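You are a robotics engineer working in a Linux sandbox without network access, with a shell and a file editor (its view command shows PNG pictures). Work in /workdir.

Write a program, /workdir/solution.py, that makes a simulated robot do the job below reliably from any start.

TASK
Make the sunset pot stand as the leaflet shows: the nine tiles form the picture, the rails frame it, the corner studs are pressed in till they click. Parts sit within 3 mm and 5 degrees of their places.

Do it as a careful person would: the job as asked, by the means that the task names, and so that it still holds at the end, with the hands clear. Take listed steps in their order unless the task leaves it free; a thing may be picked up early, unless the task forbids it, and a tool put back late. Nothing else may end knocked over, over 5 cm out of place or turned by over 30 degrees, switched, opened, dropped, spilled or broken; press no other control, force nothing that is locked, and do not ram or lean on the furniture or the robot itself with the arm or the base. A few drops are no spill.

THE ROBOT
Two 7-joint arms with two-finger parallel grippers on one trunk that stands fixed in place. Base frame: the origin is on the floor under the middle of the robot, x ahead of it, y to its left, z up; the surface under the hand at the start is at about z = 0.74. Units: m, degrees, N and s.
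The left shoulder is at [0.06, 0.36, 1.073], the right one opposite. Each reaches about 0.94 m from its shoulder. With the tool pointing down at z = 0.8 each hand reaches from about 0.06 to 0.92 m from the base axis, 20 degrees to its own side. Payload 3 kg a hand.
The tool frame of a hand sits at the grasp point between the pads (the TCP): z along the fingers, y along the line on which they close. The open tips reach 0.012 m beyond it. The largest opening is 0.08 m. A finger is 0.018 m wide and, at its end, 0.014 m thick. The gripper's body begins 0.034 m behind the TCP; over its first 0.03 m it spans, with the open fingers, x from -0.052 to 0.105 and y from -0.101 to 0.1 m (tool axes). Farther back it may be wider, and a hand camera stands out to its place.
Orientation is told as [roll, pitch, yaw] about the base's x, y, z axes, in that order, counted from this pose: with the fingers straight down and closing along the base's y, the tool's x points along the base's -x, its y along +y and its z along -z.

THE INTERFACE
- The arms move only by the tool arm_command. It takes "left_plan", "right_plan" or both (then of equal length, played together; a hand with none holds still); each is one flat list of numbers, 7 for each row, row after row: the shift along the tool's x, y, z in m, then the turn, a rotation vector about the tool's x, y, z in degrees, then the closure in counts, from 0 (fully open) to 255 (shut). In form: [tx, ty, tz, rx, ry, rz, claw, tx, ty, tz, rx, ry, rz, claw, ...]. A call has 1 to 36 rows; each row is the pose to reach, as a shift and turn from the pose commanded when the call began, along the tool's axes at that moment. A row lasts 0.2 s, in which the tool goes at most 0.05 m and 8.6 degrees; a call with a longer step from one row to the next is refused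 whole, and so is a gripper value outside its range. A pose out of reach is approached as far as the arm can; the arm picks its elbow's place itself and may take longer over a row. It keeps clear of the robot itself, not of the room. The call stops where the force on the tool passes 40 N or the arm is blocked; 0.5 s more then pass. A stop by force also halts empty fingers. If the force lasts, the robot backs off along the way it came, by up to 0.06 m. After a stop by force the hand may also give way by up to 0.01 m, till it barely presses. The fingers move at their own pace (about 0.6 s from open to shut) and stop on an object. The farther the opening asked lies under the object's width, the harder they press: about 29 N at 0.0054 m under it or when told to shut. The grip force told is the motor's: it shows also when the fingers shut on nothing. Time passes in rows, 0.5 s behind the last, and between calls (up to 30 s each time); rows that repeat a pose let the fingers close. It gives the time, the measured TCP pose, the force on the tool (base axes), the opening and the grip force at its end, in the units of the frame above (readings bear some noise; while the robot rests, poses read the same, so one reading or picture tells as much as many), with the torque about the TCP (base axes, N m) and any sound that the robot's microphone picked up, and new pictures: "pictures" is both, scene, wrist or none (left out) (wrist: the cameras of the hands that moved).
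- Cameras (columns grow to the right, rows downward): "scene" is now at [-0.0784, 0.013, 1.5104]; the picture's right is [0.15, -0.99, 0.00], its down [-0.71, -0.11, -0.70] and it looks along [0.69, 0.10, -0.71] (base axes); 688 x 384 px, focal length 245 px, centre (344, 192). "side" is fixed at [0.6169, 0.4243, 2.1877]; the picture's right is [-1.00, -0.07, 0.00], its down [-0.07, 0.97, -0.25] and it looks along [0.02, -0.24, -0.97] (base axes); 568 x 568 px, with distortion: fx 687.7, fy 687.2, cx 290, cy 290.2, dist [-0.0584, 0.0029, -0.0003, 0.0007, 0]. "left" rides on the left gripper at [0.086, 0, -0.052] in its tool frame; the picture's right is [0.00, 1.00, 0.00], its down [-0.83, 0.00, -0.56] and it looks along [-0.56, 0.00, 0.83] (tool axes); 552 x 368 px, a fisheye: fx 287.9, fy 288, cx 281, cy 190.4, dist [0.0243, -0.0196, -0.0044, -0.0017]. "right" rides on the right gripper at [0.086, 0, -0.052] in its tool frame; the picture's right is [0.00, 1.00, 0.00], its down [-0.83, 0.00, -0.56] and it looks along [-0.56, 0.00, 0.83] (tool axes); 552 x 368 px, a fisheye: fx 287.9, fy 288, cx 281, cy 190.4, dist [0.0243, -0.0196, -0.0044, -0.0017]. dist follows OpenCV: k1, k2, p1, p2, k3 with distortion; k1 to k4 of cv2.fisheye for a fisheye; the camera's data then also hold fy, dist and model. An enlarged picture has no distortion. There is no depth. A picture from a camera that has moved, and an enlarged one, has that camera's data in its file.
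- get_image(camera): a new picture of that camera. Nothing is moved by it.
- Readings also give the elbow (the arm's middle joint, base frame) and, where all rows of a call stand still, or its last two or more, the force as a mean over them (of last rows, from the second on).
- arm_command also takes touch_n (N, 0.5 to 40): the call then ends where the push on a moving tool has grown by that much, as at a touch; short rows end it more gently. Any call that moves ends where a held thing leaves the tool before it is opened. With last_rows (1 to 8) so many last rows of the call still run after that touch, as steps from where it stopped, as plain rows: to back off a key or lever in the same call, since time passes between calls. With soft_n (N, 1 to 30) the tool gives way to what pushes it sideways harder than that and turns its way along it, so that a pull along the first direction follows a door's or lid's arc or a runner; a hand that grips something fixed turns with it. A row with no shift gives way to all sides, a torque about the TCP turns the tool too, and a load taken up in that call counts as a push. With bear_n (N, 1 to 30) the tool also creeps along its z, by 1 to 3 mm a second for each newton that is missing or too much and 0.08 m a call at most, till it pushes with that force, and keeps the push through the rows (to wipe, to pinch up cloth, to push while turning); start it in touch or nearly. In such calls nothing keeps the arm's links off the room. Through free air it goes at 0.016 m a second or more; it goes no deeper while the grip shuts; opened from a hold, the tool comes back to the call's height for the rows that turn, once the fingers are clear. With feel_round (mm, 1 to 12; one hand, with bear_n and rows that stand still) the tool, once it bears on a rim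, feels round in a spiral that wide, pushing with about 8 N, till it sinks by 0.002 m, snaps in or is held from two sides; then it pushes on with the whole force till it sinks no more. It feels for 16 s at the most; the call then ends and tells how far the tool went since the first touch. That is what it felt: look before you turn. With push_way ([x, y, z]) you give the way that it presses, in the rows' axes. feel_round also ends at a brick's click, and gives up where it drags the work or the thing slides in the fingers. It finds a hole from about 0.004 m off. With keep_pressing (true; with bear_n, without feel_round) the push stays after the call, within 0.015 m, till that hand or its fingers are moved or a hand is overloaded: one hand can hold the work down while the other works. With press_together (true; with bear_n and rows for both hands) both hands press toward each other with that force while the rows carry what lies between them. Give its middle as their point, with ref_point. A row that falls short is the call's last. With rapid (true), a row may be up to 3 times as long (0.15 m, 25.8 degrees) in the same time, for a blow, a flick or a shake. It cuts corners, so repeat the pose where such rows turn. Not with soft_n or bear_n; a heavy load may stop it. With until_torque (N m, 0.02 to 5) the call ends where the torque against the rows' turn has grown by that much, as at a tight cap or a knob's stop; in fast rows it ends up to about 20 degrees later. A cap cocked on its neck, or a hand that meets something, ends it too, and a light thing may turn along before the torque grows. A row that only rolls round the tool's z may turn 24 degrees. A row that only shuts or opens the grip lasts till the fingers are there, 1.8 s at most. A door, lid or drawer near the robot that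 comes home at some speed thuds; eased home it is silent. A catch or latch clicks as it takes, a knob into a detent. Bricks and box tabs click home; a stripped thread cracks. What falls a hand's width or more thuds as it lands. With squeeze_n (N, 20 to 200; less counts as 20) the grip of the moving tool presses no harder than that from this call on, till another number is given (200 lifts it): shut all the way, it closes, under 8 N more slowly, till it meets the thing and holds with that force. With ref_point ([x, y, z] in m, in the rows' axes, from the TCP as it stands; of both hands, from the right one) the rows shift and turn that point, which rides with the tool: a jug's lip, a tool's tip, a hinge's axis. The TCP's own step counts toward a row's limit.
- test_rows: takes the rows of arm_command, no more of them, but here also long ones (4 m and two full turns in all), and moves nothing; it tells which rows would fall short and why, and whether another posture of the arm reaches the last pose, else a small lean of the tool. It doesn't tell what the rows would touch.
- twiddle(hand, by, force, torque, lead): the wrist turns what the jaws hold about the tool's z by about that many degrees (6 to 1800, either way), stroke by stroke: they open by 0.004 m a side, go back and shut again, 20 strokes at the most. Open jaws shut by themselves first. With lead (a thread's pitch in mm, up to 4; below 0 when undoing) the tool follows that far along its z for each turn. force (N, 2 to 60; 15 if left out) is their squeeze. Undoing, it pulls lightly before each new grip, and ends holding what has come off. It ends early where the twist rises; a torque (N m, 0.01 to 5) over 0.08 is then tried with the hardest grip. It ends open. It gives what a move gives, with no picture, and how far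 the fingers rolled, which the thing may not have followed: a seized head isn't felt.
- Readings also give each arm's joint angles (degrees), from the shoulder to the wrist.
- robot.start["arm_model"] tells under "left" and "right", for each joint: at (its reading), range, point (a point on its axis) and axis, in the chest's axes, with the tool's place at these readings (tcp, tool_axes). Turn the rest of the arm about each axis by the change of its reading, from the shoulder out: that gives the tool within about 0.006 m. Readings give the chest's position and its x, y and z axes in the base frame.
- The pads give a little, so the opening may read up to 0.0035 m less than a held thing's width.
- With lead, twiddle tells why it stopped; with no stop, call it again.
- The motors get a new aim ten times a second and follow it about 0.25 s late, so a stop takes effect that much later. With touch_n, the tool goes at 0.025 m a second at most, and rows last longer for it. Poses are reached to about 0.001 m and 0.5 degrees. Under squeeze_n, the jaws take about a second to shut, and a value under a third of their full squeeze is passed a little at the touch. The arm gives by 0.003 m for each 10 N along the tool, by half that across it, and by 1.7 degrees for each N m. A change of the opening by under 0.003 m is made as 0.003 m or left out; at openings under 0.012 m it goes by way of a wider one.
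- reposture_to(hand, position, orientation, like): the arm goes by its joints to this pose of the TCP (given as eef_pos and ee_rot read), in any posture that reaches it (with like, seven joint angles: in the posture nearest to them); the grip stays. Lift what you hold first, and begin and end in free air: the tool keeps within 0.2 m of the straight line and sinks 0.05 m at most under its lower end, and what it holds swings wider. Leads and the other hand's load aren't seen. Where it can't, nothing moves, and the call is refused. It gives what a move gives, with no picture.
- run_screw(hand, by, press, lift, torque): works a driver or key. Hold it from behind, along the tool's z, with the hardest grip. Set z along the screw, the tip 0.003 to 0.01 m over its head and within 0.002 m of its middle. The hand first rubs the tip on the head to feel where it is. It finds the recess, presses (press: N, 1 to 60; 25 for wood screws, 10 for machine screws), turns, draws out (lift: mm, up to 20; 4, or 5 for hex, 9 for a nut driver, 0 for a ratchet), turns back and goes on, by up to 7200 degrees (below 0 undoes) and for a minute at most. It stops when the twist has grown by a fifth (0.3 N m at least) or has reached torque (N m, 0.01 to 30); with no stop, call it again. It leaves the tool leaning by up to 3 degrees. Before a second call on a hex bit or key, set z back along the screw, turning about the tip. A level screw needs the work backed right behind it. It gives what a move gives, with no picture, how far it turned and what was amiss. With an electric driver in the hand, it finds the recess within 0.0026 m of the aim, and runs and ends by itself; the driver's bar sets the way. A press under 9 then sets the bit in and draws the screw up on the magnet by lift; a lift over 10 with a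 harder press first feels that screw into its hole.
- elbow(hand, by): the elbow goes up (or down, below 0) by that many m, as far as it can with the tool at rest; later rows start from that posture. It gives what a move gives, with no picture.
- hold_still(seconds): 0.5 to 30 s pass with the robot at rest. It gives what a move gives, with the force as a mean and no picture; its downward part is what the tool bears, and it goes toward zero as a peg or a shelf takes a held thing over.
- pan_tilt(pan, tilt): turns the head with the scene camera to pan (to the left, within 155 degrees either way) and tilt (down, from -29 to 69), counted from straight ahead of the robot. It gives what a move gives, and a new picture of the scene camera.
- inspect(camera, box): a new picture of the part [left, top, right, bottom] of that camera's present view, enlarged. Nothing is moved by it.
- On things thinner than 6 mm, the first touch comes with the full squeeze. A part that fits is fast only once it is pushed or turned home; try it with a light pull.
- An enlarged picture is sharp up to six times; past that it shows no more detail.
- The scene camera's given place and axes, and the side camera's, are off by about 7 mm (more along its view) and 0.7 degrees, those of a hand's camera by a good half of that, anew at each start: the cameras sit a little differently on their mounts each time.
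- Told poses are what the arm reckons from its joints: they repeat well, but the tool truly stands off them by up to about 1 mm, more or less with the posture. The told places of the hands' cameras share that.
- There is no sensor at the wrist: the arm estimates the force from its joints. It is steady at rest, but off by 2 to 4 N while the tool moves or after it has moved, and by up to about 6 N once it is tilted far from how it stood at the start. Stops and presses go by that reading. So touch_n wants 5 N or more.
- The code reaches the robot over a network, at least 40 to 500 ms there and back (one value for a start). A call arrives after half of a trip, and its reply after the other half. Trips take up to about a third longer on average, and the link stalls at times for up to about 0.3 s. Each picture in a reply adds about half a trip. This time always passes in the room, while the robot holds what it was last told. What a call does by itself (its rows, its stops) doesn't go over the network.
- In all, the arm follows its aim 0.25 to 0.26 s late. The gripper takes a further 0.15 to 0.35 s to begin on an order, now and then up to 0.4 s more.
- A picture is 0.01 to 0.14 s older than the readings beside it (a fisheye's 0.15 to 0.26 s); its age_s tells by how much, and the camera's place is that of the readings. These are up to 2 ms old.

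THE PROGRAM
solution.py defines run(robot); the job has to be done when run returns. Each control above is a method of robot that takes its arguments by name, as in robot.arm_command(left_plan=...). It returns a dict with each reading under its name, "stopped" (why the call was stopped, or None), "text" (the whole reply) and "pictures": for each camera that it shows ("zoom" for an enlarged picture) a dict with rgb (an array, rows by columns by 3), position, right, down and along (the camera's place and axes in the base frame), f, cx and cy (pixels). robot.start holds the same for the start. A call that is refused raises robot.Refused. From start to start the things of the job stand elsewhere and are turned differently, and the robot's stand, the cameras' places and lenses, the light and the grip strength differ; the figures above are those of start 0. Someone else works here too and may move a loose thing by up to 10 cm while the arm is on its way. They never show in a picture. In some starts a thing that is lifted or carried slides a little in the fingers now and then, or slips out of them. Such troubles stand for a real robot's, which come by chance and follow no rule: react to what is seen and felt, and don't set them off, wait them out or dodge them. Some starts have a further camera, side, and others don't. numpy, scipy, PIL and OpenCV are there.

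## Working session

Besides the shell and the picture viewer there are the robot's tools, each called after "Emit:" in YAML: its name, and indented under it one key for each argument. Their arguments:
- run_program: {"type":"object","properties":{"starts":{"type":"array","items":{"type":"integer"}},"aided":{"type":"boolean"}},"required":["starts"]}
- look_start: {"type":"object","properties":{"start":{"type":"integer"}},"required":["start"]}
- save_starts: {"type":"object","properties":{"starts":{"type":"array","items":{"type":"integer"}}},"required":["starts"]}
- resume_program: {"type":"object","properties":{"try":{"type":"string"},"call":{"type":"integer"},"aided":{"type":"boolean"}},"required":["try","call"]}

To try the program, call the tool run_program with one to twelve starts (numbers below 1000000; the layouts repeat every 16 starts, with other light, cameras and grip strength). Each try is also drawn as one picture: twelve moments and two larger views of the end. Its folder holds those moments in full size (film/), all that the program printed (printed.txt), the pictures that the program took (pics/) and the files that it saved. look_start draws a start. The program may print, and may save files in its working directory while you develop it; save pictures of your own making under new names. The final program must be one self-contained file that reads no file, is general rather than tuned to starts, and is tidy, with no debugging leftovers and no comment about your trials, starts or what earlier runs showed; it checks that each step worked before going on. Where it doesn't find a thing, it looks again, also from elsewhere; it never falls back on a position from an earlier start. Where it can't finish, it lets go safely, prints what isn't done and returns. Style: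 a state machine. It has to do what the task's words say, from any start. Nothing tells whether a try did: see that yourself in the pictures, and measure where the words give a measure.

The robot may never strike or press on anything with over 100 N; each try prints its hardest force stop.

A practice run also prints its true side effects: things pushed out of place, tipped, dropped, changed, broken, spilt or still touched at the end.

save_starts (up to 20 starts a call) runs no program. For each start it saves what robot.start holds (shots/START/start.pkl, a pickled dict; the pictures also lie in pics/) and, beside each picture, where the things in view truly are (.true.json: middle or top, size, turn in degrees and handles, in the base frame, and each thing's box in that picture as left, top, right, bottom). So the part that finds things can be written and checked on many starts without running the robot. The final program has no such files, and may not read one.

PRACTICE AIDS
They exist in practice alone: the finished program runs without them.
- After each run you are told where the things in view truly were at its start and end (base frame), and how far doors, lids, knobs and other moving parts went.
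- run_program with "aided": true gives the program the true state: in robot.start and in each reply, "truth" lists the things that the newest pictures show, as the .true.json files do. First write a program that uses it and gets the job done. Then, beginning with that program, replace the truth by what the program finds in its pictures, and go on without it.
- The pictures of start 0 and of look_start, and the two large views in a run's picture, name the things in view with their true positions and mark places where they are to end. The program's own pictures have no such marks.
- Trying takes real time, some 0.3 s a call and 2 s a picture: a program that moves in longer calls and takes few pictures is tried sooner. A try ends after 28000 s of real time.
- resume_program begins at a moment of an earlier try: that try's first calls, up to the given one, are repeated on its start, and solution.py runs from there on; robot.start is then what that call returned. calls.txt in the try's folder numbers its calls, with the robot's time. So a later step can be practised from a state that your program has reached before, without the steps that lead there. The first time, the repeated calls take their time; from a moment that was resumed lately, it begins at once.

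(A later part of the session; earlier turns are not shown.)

Emit:
run_program:
  starts: [0,2,20,23]
  aided: true

```text
start 0: the program ran to its end; ended at 909 s after 561 calls; force stops 0; side effects: trivet rail1 is still touched; picture: runs/011_start0/film.png
truly, at the start (base frame, m): gull tile middle [0.751, 0.475, 0.751], turned 60.0 degrees; cloud tile middle [0.61, 0.337, 0.755], turned 31.0 degrees; flock tile middle [0.854, 0.205, 0.755], turned -35.0 degrees; shore tile middle [0.599, 0.459, 0.753], turned 146.0 degrees; sail tile middle [0.9, 0.333, 0.755], turned -139.0 degrees; sun tile middle [0.682, 0.237, 0.755], turned 103.0 degrees; bow tile middle [0.84, 0.462, 0.752], turned -4.0 degrees; stern tile middle [0.587, 0.176, 0.755], turned 12.0 degrees; wave tile middle [0.806, 0.294, 0.755], turned -19.0 degrees; frame rail middle [0.583, -0.104, 0.758], turned 87.0 degrees; frame rail middle [0.773, -0.135, 0.758], turned 28.0 degrees; frame rail middle [0.795, -0.214, 0.758], turned 0.0 degrees; frame rail middle [0.795, -0.266, 0.758], turned 0.0 degrees; corner stud middle [0.599, -0.319, 0.763], turned 96.0 degrees; corner stud middle [0.789, -0.392, 0.751], turned 173.0 degrees; corner stud middle [0.735, -0.347, 0.763], turned 97.0 degrees
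truly, at the end (base frame, m): gull tile middle [0.739, 0.102, 0.769], turned -90.0 degrees; cloud tile middle [0.739, 0.049, 0.769], turned -90.0 degrees; flock tile middle [0.739, -0.003, 0.769], turned -90.0 degrees; shore tile middle [0.686, 0.102, 0.769], turned -90.0 degrees; sail tile middle [0.686, 0.049, 0.769], turned -90.0 degrees; sun tile middle [0.685, -0.004, 0.769], turned -90.0 degrees; bow tile middle [0.632, 0.102, 0.769], turned -90.0 degrees; stern tile middle [0.633, 0.048, 0.769], turned -90.0 degrees; wave tile middle [0.633, -0.004, 0.769], turned -90.0 degrees; frame rail middle [0.598, 0.05, 0.768], turned 90.0 degrees; frame rail middle [0.776, 0.048, 0.796], turned 90.0 degrees; frame rail middle [0.686, -0.039, 0.768], turned 0.0 degrees; frame rail middle [0.685, 0.137, 0.768], turned 0.0 degrees; corner stud middle [0.599, -0.319, 0.763], turned 96.0 degrees; corner stud middle [0.789, -0.392, 0.751], turned 173.0 degrees; corner stud middle [0.735, -0.347, 0.763], turned 97.0 degrees
In the step pick: the fingers missed the rail.
In the step fit_in: the base is not where it was.
In the step fit_in: the base is not where it was.
In the step fit_in: the base is not where it was.
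In the step fit_in: the base is not where it was.
In the step fit_in: the base is not where it was.
In the step fit_in: the base is not where it was.
In the step fit_in: the base is not where it was.

start 2: the program ran to its end; ended at 1502 s after 570 calls; force stops 0; side effects: none; picture: runs/011_start2/film.png
truly, at the start (base frame, m): gull tile middle [0.689, 0.366, 0.752], turned 161.0 degrees; cloud tile middle [0.581, 0.23, 0.755], turned -84.0 degrees; flock tile middle [0.576, 0.135, 0.754], turned -30.0 degrees; shore tile middle [0.684, 0.211, 0.755], turned -16.0 degrees; sail tile middle [0.912, 0.276, 0.754], turned -115.0 degrees; sun tile middle [0.614, 0.301, 0.755], turned 172.0 degrees; bow tile middle [0.8, 0.227, 0.755], turned 160.0 degrees; stern tile middle [0.656, 0.115, 0.755], turned -90.0 degrees; wave tile middle [0.791, 0.438, 0.745], turned 171.0 degrees; frame rail middle [0.846, -0.438, 0.758], turned 157.0 degrees; frame rail middle [0.73, -0.226, 0.758], turned 147.0 degrees; frame rail middle [0.795, -0.314, 0.758], turned 0.0 degrees; frame rail middle [0.795, -0.366, 0.758], turned 0.0 degrees; corner stud middle [0.603, -0.294, 0.763], turned 149.0 degrees; corner stud middle [0.616, -0.142, 0.763], turned 36.0 degrees; corner stud middle [0.589, 0.015, 0.763], turned 104.0 degrees
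truly, at the end (base frame, m): gull tile middle [0.739, 0.003, 0.769], turned -90.0 degrees; cloud tile middle [0.739, -0.05, 0.769], turned -90.0 degrees; flock tile middle [0.739, -0.103, 0.769], turned -90.0 degrees; shore tile middle [0.686, 0.004, 0.769], turned -90.0 degrees; sail tile middle [0.686, -0.05, 0.769], turned -90.0 degrees; sun tile middle [0.686, -0.103, 0.769], turned -90.0 degrees; bow tile middle [0.633, 0.004, 0.769], turned -90.0 degrees; stern tile middle [0.632, -0.051, 0.769], turned -90.0 degrees; wave tile middle [0.633, -0.104, 0.769], turned -90.0 degrees; frame rail middle [0.712, -0.437, 0.758], turned 156.0 degrees; frame rail middle [0.773, -0.05, 0.768], turned 90.0 degrees; frame rail middle [0.686, -0.138, 0.768], turned 0.0 degrees; frame rail middle [0.684, 0.038, 0.768], turned 0.0 degrees; corner stud middle [0.603, -0.294, 0.763], turned 149.0 degrees; corner stud middle [0.62, -0.226, 0.763], turned 30.0 degrees; corner stud middle [0.64, 0.166, 0.763], turned 90.0 degrees
In the step sight: the tile is not where it was seen.
In the step check_part: the tile is not where it was put.
Not done: the near rail, the far left stud, the near left stud, the near right stud, the far right stud

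start 20: the program ran to its end; ended at 1183 s after 523 calls; force stops 0; side effects: none; picture: runs/011_start20/film.png
truly, at the start (base frame, m): gull tile middle [0.911, 0.467, 0.755], turned 55.0 degrees; cloud tile middle [0.802, 0.454, 0.755], turned 91.0 degrees; flock tile middle [0.878, 0.382, 0.755], turned -66.0 degrees; shore tile middle [0.668, 0.411, 0.755], turned -121.0 degrees; sail tile middle [0.655, 0.528, 0.751], turned -30.0 degrees; sun tile middle [0.748, 0.317, 0.755], turned 75.0 degrees; bow tile middle [0.675, 0.277, 0.755], turned 87.0 degrees; stern tile middle [0.609, 0.093, 0.755], turned 76.0 degrees; wave tile middle [0.592, 0.324, 0.755], turned -130.0 degrees; frame rail middle [0.57, -0.074, 0.748], turned 91.0 degrees; frame rail middle [0.795, -0.112, 0.758], turned 0.0 degrees; frame rail middle [0.795, -0.164, 0.758], turned 0.0 degrees; frame rail middle [0.805, -0.221, 0.758], turned -171.0 degrees; corner stud middle [0.819, -0.313, 0.753], turned -113.0 degrees; corner stud middle [0.591, -0.193, 0.763], turned 148.0 degrees; corner stud middle [0.657, -0.106, 0.763], turned -77.0 degrees
truly, at the end (base frame, m): gull tile middle [0.738, 0.152, 0.769], turned -89.0 degrees; cloud tile middle [0.739, 0.098, 0.769], turned -89.0 degrees; flock tile middle [0.739, 0.046, 0.769], turned -89.0 degrees; shore tile middle [0.686, 0.151, 0.769], turned -89.0 degrees; sail tile middle [0.686, 0.097, 0.769], turned -90.0 degrees; sun tile middle [0.686, 0.045, 0.769], turned -90.0 degrees; bow tile middle [0.632, 0.151, 0.769], turned -89.0 degrees; stern tile middle [0.633, 0.097, 0.769], turned -90.0 degrees; wave tile middle [0.634, 0.045, 0.769], turned -90.0 degrees; frame rail middle [0.685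, 0.187, 0.768], turned 0.0 degrees; frame rail middle [0.777, -0.114, 0.758], turned 0.0 degrees; frame rail middle [0.686, 0.01, 0.768], turned 1.0 degrees; frame rail middle [0.598, 0.098, 0.768], turned -90.0 degrees; corner stud middle [0.819, -0.313, 0.753], turned -113.0 degrees; corner stud middle [0.591, -0.193, 0.763], turned 148.0 degrees; corner stud middle [0.6, -0.138, 0.763], turned -90.0 degrees
In the step fit_in: the left arm fell short.
In the step pick: the rail left the fingers.
In the step check_part: the rail is not where it was put.
In the step pick: the fingers missed the rail.
In the step pick: the fingers missed the rail.
In the step sight: the tile is not where it was seen.
In the step pick: the fingers missed the tile.
Not done: the left tile, the near left tile, the far rail, the far left stud, the near left stud, the near right stud, the far right stud

start 23: the program ran to its end; ended at 1272 s after 510 calls; force stops 0; side effects: none; picture: runs/011_start23/film.png
truly, at the start (base frame, m): gull tile middle [0.937, 0.438, 0.751], turned -20.0 degrees; cloud tile middle [0.602, 0.357, 0.755], turned -46.0 degrees; flock tile middle [0.818, 0.438, 0.755], turned -2.0 degrees; shore tile middle [0.814, 0.518, 0.751], turned 103.0 degrees; sail tile middle [0.883, 0.355, 0.755], turned 23.0 degrees; sun tile middle [0.629, 0.146, 0.755], turned -154.0 degrees; bow tile middle [0.608, 0.517, 0.751], turned 3.0 degrees; stern tile middle [0.693, 0.253, 0.755], turned -139.0 degrees; wave tile middle [0.748, 0.352, 0.755], turned 2.0 degrees; frame rail middle [0.795, -0.06, 0.758], turned 0.0 degrees; frame rail middle [0.668, -0.268, 0.758], turned -2.0 degrees; frame rail middle [0.795, -0.164, 0.758], turned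 0.0 degrees; frame rail middle [0.795, -0.216, 0.758], turned 0.0 degrees; corner stud middle [0.683, -0.055, 0.763], turned -18.0 degrees; corner stud middle [0.725, -0.319, 0.753], turned -50.0 degrees; corner stud middle [0.873, -0.265, 0.763], turned 34.0 degrees
truly, at the end (base frame, m): gull tile middle [0.739, 0.155, 0.769], turned -90.0 degrees; cloud tile middle [0.738, 0.101, 0.769], turned -91.0 degrees; flock tile middle [0.738, 0.049, 0.769], turned -90.0 degrees; shore tile middle [0.686, 0.155, 0.769], turned -90.0 degrees; sail tile middle [0.685, 0.101, 0.769], turned -90.0 degrees; sun tile middle [0.685, 0.049, 0.769], turned -90.0 degrees; bow tile middle [0.633, 0.154, 0.769], turned -91.0 degrees; stern tile middle [0.633, 0.102, 0.769], turned -91.0 degrees; wave tile middle [0.632, 0.049, 0.769], turned -90.0 degrees; frame rail middle [0.785, -0.062, 0.758], turned 0.0 degrees; frame rail middle [0.597, 0.103, 0.768], turned 90.0 degrees; frame rail middle [0.682, -0.165, 0.758], turned 1.0 degrees; frame rail middle [0.685, 0.013, 0.768], turned 0.0 degrees; corner stud middle [0.683, -0.055, 0.763], turned -18.0 degrees; corner stud middle [0.725, -0.319, 0.753], turned -50.0 degrees; corner stud middle [0.873, -0.265, 0.763], turned 34.0 degrees
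In the step pick: the tile left the fingers.
Not done: the left rail, the far rail, the far left stud, the near left stud, the near right stud, the far right stud
```

```bash
cd /workdir && ls && ls runs && wc -l src/*
```

```text
build.py
cal0.py
cal1.py
cal2.py
cal3.py
dev.py
devtail.py
dims.py
e1.py
e2.py
e3.py
e4.py
e5.py
ed.py
fing.pkl
head.py
lay.py
lib0.py
lib1.py
mont.py
pics
runs
shots
solution.py
src
start0
t1.py
t2.py
t3.py
t4.py
t5.py
tf2.sh
tfind.py
tplan.py
truth.py
v
002_start0
003_start12
005_start11
006_start0
006_start1
006_start2
006_start35
007_start20
007_start21
007_start22
007_start23
007_start24
007_start25
007_start26
007_start27
007_start28
007_start29
007_start30
007_start31
008_start2
009_start29
010_start29
011_start0
011_start2
011_start20
011_start23
   13 src/00_head.py
  166 src/10_geometry.py
  191 src/20_fitting.py
   84 src/30_kit.py
   83 src/35_hand.py
  250 src/40_finding.py
  241 src/50_bench.py
  198 src/60_arms.py
   65 src/65_calibration.py
  242 src/70_planning.py
  430 src/80_job.py
 1963 total
```

```bash
cd /workdir && cat src/80_job*
```

```text
# --------------------------------------------------------------------------
# The job, as a state machine: each state does one step and returns the next
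# --------------------------------------------------------------------------

class Job:
    MOST_STEPS = 60   # that may pass without a further part built in

    def __init__(self, robot):
        self.link = Link(robot)
        self.head = Head(self.link)
        self.arms = [Arm(self.link, "left", 1), Arm(self.link, "right", -1)]
        self.bench = self.planner = self.errand = None
        self.home = None      # where the base stood at the start
        self.unsighted = []   # poses at which a hand camera could not make out a part
        self.searches = 0

    def run(self):
        state, steps, most_built = self.prepare, 0, 0
        while state:
            DEBUG_STATE(self, state)
            try:
                state = state()
            except Trouble as trouble:
                print(f"In the step {state.__name__}: {trouble}.")
                state = self.recover
            steps += 1
            if self.bench and len(self.bench.built) > most_built:
                steps, most_built = 0, len(self.bench.built)
            if state and steps > self.MOST_STEPS and not any(arm.load for arm in self.arms):
                state = self.give_up()

    # ---- helpers

    @property
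    def site(self):
        """Where the base stands while it is built on: at the board's near edge, within reach all round."""
        across = to_local(self.bench.board, self.home[:3, 3])[1]
        return self.bench.board @ level(BASE_HALF + 0.002 - BOARD_HALF[0], across, BASE_HEIGHT)

    def route(self, arm, target):
        if not self.bench:
            return arm.route(target)
        return arm.route(target, max(self.bench.skyline(), self.bench.board_z + STUD_HEIGHT) + 0.013,
                         [self.bench.leaflet.wall])

    def park(self, but=None):
        for arm in self.arms:
            if arm is not but and apart(arm.pose, arm.rest)[0] > 0.01:
                arm.move(*self.route(arm, arm.rest))

    def travel(self, arm, target):
        self.park(but=arm)
        arm.move(*self.route(arm, target))

    def nearest_arm(self, pose):
        return min(self.arms, key=lambda arm: norm(pose[:3, 3] - arm.shoulder))

    def table_views(self, board):
        fields = (block(0.24, 0.2, -BOARD_THICK, 0).at(board @ level(0, y, 0)) for y in (0.38, 0.05, -0.28))
        return [self.head.look(field.corners()) for field in fields]

    def look_at_base(self, arm, around):
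        """Look at the stand round this pose, and measure the base and what the hand holds."""
        view = arm.look(block(0.105, 0.105, 0, 0.025).at(around).corners())
        if arm.load:
            self.follow_load(arm, view)
        if not self.bench.follow_base(view):
            raise Trouble("the base is not where it was")
        return view

    def follow_load(self, arm, view):
        load, play = arm.load, np.diag([0.0015, 0.0003, 0.001, 0.4, 2.0, 0.4])
        fit = fit_shape([view.within(arm.pose)], load.kind.shape, load.pose, play)
        if fit.share < 0.75:
            slid = fit_shape([view.within(arm.pose)], load.kind.shape, load.pose, play * (4, 1, 4, 1, 5, 1))
            fit = slid if slid.merit > fit.merit + 0.05 else fit
        DEBUG_FIT("load", view.within(arm.pose), load.kind.shape, load.pose, fit)
        if fit.share < 0.45:
            raise Trouble(f"the {load.kind.name} is not to be made out in the fingers")
        load.pose = fit.pose
        view.blockers += [box.grown(0.001) for box in load.at(arm.pose).boxes]

    def let_go(self, arm):
        part, arm.load = arm.load.at(arm.pose), None
        arm.set_gap(part.kind.width + 0.007)
        return part

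    # ---- states: getting to know the bench

    def prepare(self):
        self.park()
        self.head.mount = np.eye(4)
        for pan in (4, -10, 18):
            rough = spot_empty_base(self.head.aim(pan, 42))
            if rough is not None:
                self.home = fit_bare_base(self.head.look(base_corners(rough, 0.035)), rough)
                return self.calibrate
        raise Trouble("the base is not to be seen")

    def calibrate(self):
        sightings = []
        for arm in self.arms:
            sightings.append(calibrate_hand(arm, sightings[0] if sightings else self.home))
            self.park()
        if apart(*sightings)[0] > 0.005:
            raise Trouble("the base has moved")
        self.home = between(*sightings, 0.5)
        DEBUG("home", sightings[0][:3, 3] * 1000, sightings[1][:3, 3] * 1000)
        calibrate_head(self.head, self.home)
        return self.read_leaflet

    def read_leaflet(self):
        whole = View(self.head.whole, self.head.mount)
        rough = spot_board(whole, self.home)
        views = self.table_views(rough)
        board = fit_shape(views, BOARD, rough, freedom(0.006, 0.5), BASE.at(self.home))
        DEBUG("board", rough[:3, 3] * 1000, board.pose[:3, 3] * 1000, yaw_of(board.pose), board.share)
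        leaflet = Leaflet.read(self.head.look(to_world(board.pose, [(0.22, 0.28, -0.03), (0.3, -0.33, 0.2)])))
        if not leaflet or board.share < 0.4:
            raise Trouble("the leaflet or the board is not to be seen")
        self.bench = Bench(spot_table(whole, board.pose), board.pose, leaflet, self.home)
        self.planner = Planner(self.bench, self.arms)
        self.bench.take_stock(views, KINDS)
        return self.search if self.bench.missing() else self.choose

    def survey(self):
        """Look at everything anew with the head camera."""
        bench = self.bench
        self.park()
        stand = self.head.look(base_corners(bench.base, 0.03))
        if not bench.follow_base(stand):
            rough = spot_rim(self.head.look(base_corners(bench.base, 0.16)), bench.board)
            stand = self.head.look(base_corners(rough, 0.03))
            if not bench.follow_base(stand, rough):
                raise Trouble("the base is not to be seen")
        views = self.table_views(bench.board)
        bench.take_stock(views, [kind for kind in KINDS if kind in [place.kind for place in bench.open_places()]])
        gone = [place for place in bench.follow_built(stand) if place.kind is not STUDS]
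        for place in gone:
            del bench.built[place]
        if gone:
            bench.take_stock(views, bench.missing())
        return self.search if bench.missing() else self.choose

    def search(self):
        """Look for missing parts with the hand cameras, from another side each time."""
        bench = self.bench
        turn = (0, -70, 40, -130)[self.searches % 4]
        self.searches += 1
        for y, x in product((0.05, -0.15, -0.35, 0.25, 0.45), (-0.11, 0.11)):
            field = bench.board @ level(x, y, 0)
            arm = self.nearest_arm(field)
            tool = field @ level(0, 0, 0, turn * arm.side) @ tool_pose((-0.08, 0, 0.2))
            while arm.strain(tool) > 0.5 and tool[0, 3] > 0.45:
                tool = shifted(tool, (-0.02, 0, 0))
            arm.opening = WIDEST_GAP
            self.travel(arm, tool)
            bench.take_stock([arm.look(block(0.14, 0.17, 0, 0).at(field).corners())], bench.missing())
            if not bench.missing():
                break
        return self.choose

    # ---- states: deciding what comes next

    def choose(self):
        bench, planner = self.bench, self.planner
        bench.sort_out()
        places = bench.open_places()
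        if not places:
            return self.inspect
        places = [place for place in places if place.rank == places[0].rank]
        at_site = apart(bench.base, self.site)[0] < 0.015 or (bench.built and bench.base[0, 3] < self.site[0, 3] + 0.015)
        site = bench.base if at_site else self.site
        margins = (0.002, 0.002) if at_site else (0.012, 0.02)
        swept = [block(*np.add(BASE_HALF, margins), -0.03, 0.03).at(between(bench.base, site, share)) for share in (0.5, 1)]
        in_the_way = [part for part in bench.loose if separation(part.boxes, swept) < 0]
        if not at_site and not in_the_way:
            return self.fetch_base

        def options():
            for part in sorted(in_the_way, key=lambda part: -part.middle[2]):
                yield from (planner.direct(place, [part]) for place in places if at_site and place.takes(part))
                yield planner.removal(part, swept)
            if at_site:
                yield from (planner.direct(place, bench.loose) for place in places)
                yield from (planner.relay(place) for place in places)
            wanted = in_the_way or [part for part in bench.loose if any(place.takes(part) for place in places)]
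            for part in wanted:
                ring = block(0.11, 0.11, -0.03, 0.03).at(level(*part.middle))
                crowd = [other for other in bench.loose if other is not part and separation(other.boxes, [ring]) < 0]
                for other in sorted(crowd, key=lambda other: separation(other.boxes, part.boxes)):
                    yield planner.removal(other, swept + [ring])

        self.errand = next(filter(None, options()), None)
        if not self.errand:
            raise Trouble(f"no way is open to fit {places[0]}")
        return self.sight

    # ---- states: moving the base

    def fetch_base(self):
        """Draw the base by its near rim to where the hands reach all of it from above."""
        bench, arm, opening = self.bench, self.nearest_arm(self.bench.base), 0.013
        straddle = tool_pose((-GROOVE_MIDDLE - (FINGER_THICK + opening) / 2, 0, TIP - 0.003), -90 * arm.side)
        grip = tool_pose((-(BASE_HALF + RIM_INNER) / 2, 0, TIP - 0.003), -90 * arm.side)
        arm.opening = opening
        self.travel(arm, raised(bench.base @ straddle, 0.09))
        self.look_at_base(arm, bench.base)
        arm.move(raised(bench.base @ straddle, 0.01), pace=0.5)
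        if arm.move(bench.base @ straddle, pace=0.05, touch=6) or not arm.grip(BASE_HALF - RIM_INNER):
            raise Trouble("the fingers did not get hold of the base's rim")
        blocked = arm.move(self.site @ grip, pace=0.11, touch=10)
        bench.base = slide(bench.base @ grip, arm.pose) @ bench.base
        arm.set_gap(opening)
        arm.move(raised(arm.pose, 0.09))
        self.look_at_base(arm, bench.base)
        if blocked:
            raise Trouble("something is in the base's way")
        return self.choose

    def return_base(self):
        """Push the finished stand toward where the base stood at the start."""
        bench, arm = self.bench, self.nearest_arm(self.bench.base)
        pusher = tool_pose((-BASE_HALF - PAD_HALF, 0, TIP + 0.004 - BASE_HEIGHT))
        arm.opening = 0.07
        self.travel(arm, raised(bench.base @ pusher, 0.1))
        self.look_at_base(arm, bench.base)
        way = to_local(bench.base, self.home[:3, 3])[0]
        if way < 0.001:
            return self.finish
        start = bench.base @ shifted(pusher, (-0.005, 0, 0))
        arm.move(raised(start, 0.035), pace=0.5)
        end = self.home @ shifted(pusher, (-0.003 * (way > 0.01), 0, 0))
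        if arm.move(start, end, pace=0.11 if way > 0.01 else 0.04, touch=12):
            raise Trouble("something is in the stand's way")
        arm.move(shifted(arm.pose, (-0.005, 0, 0)), shifted(arm.pose, (-0.005, 0, 0.04)), pace=0.3)
        bench.base = end @ inverse(pusher)
        return self.return_base

    # ---- states: moving a part

    def sight(self):
        """Hold the hand over the part and measure it from close by."""
        errand, bench = self.errand, self.bench
        arm, part = errand.arm, errand.part
        arm.opening = WIDEST_GAP
        self.travel(arm, raised(part.pose @ errand.grasp.tool, 0.065))
        view = arm.look(part.surroundings(0.016))
        fits = [fit_shape([view], part.kind.shape, part.pose, freedom(0.002, 2.5, 0.001, 1.0), bench.screens(part))]
        if fits[0].share < 0.75:
            fits.append(fit_shape([view], part.kind.shape, part.pose, freedom(0.004, 6, 0.002, 5), bench.screens(part)))
        fit = fits[-1] if fits[-1].share > max(fits[0].share + 0.1, 0.65) else fits[0]
        DEBUG_FIT("sight", view, part.kind.shape, part.pose, fit)
        if fit.share > 0.5 and bench.shows(view, replace(part, pose=fit.pose)):
            distance, angle = apart(fit.pose, part.pose)
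            part.pose = fit.pose
            if distance > 0.005 or angle > 5:
                return self.choose
        elif not any(apart(pose, part.pose)[0] < 0.003 for pose in self.unsighted):
            self.unsighted.append(part.pose)
            bench.loose.remove(part)
            raise Trouble(f"the {part.kind.name} is not where it was seen")
        return self.pick if errand.manner == "carry" else self.drag

    def drag(self):
        """Slide the part under the fingertips."""
        errand = self.errand
        arm, part = errand.arm, errand.part
        tool = part.pose @ errand.grasp.tool
        arm.set_gap(errand.opening)
        arm.move(raised(tool, 0.012), pace=0.4)
        if not arm.move(raised(tool, -0.014), pace=0.04, touch=6):
            raise Trouble(f"the fingertips did not meet the {part.kind.name}")
        start, end = arm.pose, slide(part.pose, errand.goal) @ arm.pose
        count = int(apart(start, end)[0] / 0.003) + 4
        arm.press(6, *(between(start, end, min(k / count, 1)) for k in range(1, count + 3)))
        arm.withdraw()
        part.pose = errand.goal
        return self.check_part

    def pick(self):
        errand = self.errand
        arm, part = errand.arm, errand.part
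        tool = part.pose @ errand.grasp.tool
        arm.opening = errand.opening
        arm.move(raised(tool, 0.025), pace=0.4)
        self.bench.loose.remove(part)
        if arm.move(tool, pace=0.08, touch=7) and apart(arm.pose, tool)[0] > 0.002:
            raise Trouble(f"the fingers met something beside the {part.kind.name}")
        if errand.grasp.depth < 0.005:
            arm.settle(tool, 0.0006)
        if not arm.grip(part.kind.width):
            raise Trouble(f"the fingers missed the {part.kind.name}")
        arm.load = replace(part, pose=inverse(errand.grasp.tool))
        arm.move(raised(tool, 0.008), raised(tool, 0.03), pace=0.25)
        self.follow_load(arm, arm.look(arm.load.at(arm.pose).surroundings(0.012)))
        return self.fit_in if errand.place else self.set_down

    def set_down(self):
        errand, arm = self.errand, self.errand.arm
        self.travel(arm, raised(errand.goal @ inverse(arm.load.pose), 0.03))
        self.follow_load(arm, arm.look(arm.load.at(arm.pose).surroundings(0.012)))
        tool = errand.goal @ inverse(arm.load.pose)
        arm.move(raised(tool, 0.02), pace=0.3)
        arm.move(tool, pace=0.06, touch=7)
        errand.part = self.let_go(arm)
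        self.bench.loose.append(errand.part)
        arm.move(raised(arm.pose, 0.03), pace=0.25)
        return self.check_part

    def fit_in(self):
        """Bring the part to its place from just outside, so that it cannot land on a neighbour."""
        errand, bench = self.errand, self.bench
        arm, place, kind = errand.arm, errand.place, errand.part.kind
        seat = place.seat(inverse(bench.base) @ errand.goal)

        def tool(out, up):
            return bench.base @ shifted(seat, place.outward * out + (0, 0, up)) @ inverse(arm.load.pose)

        def feel_along(*steps, pace=0.04):
            if arm.move(*(tool(*step) for step in steps), pace=pace, touch=7):
                raise Trouble(f"{place} met something on its way in")

        self.travel(arm, tool(0.002, 0.026))
        self.look_at_base(arm, bench.base @ seat)
        drop = self.planner.drop(tool(0, 0), kind, bench.solids(), slack=0.002)
        DEBUG("drop", drop)
        if drop is None or arm.posture(tool(0, 0))[0] > arm.FULL_STRETCH:
            raise Trouble(f"the {kind.name} sits badly in the fingers")
        if kind is TILES:
            arm.move(tool(0.0025, 0.014), pace=0.3)
            feel_along((0.0025, drop + 0.0015), (0, drop + 0.0006))
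            arm.settle(tool(0, drop + 0.0004), 0.0005)
        elif kind is RAILS:
            arm.move(tool(0.003, 0.019), pace=0.3)
            feel_along((0.003, 0.0065), (-0.0004, 0.0065), (0, 0.0058))
            arm.settle(tool(0, 0.0058), 0.0005, RAIL_HALF_LENGTH)
            arm.move(tool(0, drop), pace=0.02)
            arm.settle(tool(0, drop), 0.0005, RAIL_HALF_LENGTH)
        else:
            arm.move(tool(0.001, 0.019), pace=0.3)
            feel_along((0.001, 0.011), (-0.0002, 0.0058))
            arm.settle(tool(-0.0002, 0.0058), 0.0005)
            arm.move(tool(-0.0002, 0), pace=0.02, touch=7)
            return self.press_stud
        DEBUG("off", (arm.pose[:3, 3] - tool(0, drop)[:3, 3]) * 1000, turn_of(arm.pose @ inverse(tool(0, drop))), arm.reading("force"))
        bench.built[place] = replace(self.let_go(arm), pose=seat)
        arm.move(raised(arm.pose, 0.02), pace=0.2)
        return self.check_stand

    def press_stud(self):
        arm, place, bench = self.errand.arm, self.errand.place, self.bench
        seat = place.seat(inverse(bench.base) @ self.errand.goal)

        def proud():
            return to_local(bench.base @ seat, arm.load.at(arm.pose).middle)[2]

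        DEBUG("proud", to_local(bench.base @ seat, arm.load.at(arm.pose).middle) * 1000, arm.reading("force"), self.link.clicked)
        clicked = self.link.clicked or (proud() < 0.003 and arm.press(30)) or arm.press(30, feel_round=2)
        DEBUG("proud", to_local(bench.base @ seat, arm.load.at(arm.pose).middle) * 1000)
        stud = self.let_go(arm)
        arm.withdraw()
        if not clicked:
            bench.loose.append(stud)
            raise Trouble(f"{place} did not click")
        bench.built[place] = replace(stud, pose=seat)
        return self.check_stand

    # ---- states: checking

    def check_part(self):
        """See where a part that was dragged or set down has come to lie."""
        arm, part = self.errand.arm, self.errand.part
        arm.opening = WIDEST_GAP
        arm.move(raised(arm.pose, 0.035), pace=0.3)
        view = arm.look(part.surroundings(0.02))
        fit = fit_shape([view], part.kind.shape, part.pose, freedom(0.003, 5, 0.001, 1), self.bench.screens(part))
        DEBUG_FIT("laid", view, part.kind.shape, part.pose, fit)
        if fit.share < 0.55 or not self.bench.shows(view, replace(part, pose=fit.pose)):
            raise Trouble(f"the {part.kind.name} is not where it was put")
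        part.pose = fit.pose
        if self.errand.place:
            self.look_at_base(arm, part.pose)
        return self.choose

    def check_stand(self):
        arm, place, bench = self.errand.arm, self.errand.place, self.bench
        arm.opening = WIDEST_GAP
        arm.move(raised(arm.pose, bench.base[2, 3] + 0.1 - arm.pose[2, 3]), pace=0.6)
        if place in bench.follow_built(self.look_at_base(arm, bench.base @ place.pose)):
            raise Trouble(f"{place} is not to be seen in its place")
        return self.choose

    def inspect(self):
        return self.return_base

    def finish(self):
        self.park()
        view = self.head.look(base_corners(self.bench.base))
        self.bench.follow_base(view)
        self.bench.follow_built(view)
        DEBUG("FINAL", (self.bench.base[:3, 3] - self.home[:3, 3]) * 1000, yaw_of(self.bench.base) - yaw_of(self.home))
        print("The pot stand is built.")
        return None

    # ---- states: when something goes wrong

    def recover(self):
        """Get the hands free and clear, setting down what they hold."""
        for arm in self.arms if self.bench else ():
            if arm.load:
                arm.move(raised(arm.pose, 0.02), pace=0.2)
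                self.errand = self.planner.unloading(arm, self.errand.part.middle)
                if self.errand:
                    return self.set_down
                self.let_go(arm)
            if arm.pose[2, 3] < self.bench.board_z + 0.07:
                arm.set_gap(min(arm.gap + 0.008, WIDEST_GAP))
                arm.withdraw()
        return self.survey if self.bench else self.prepare

    def give_up(self):
        self.park()
        print("Not done:", ", ".join(map(str, self.bench.open_places() if self.bench else PLACES)))


def run(robot):
    Job(robot).run()
```

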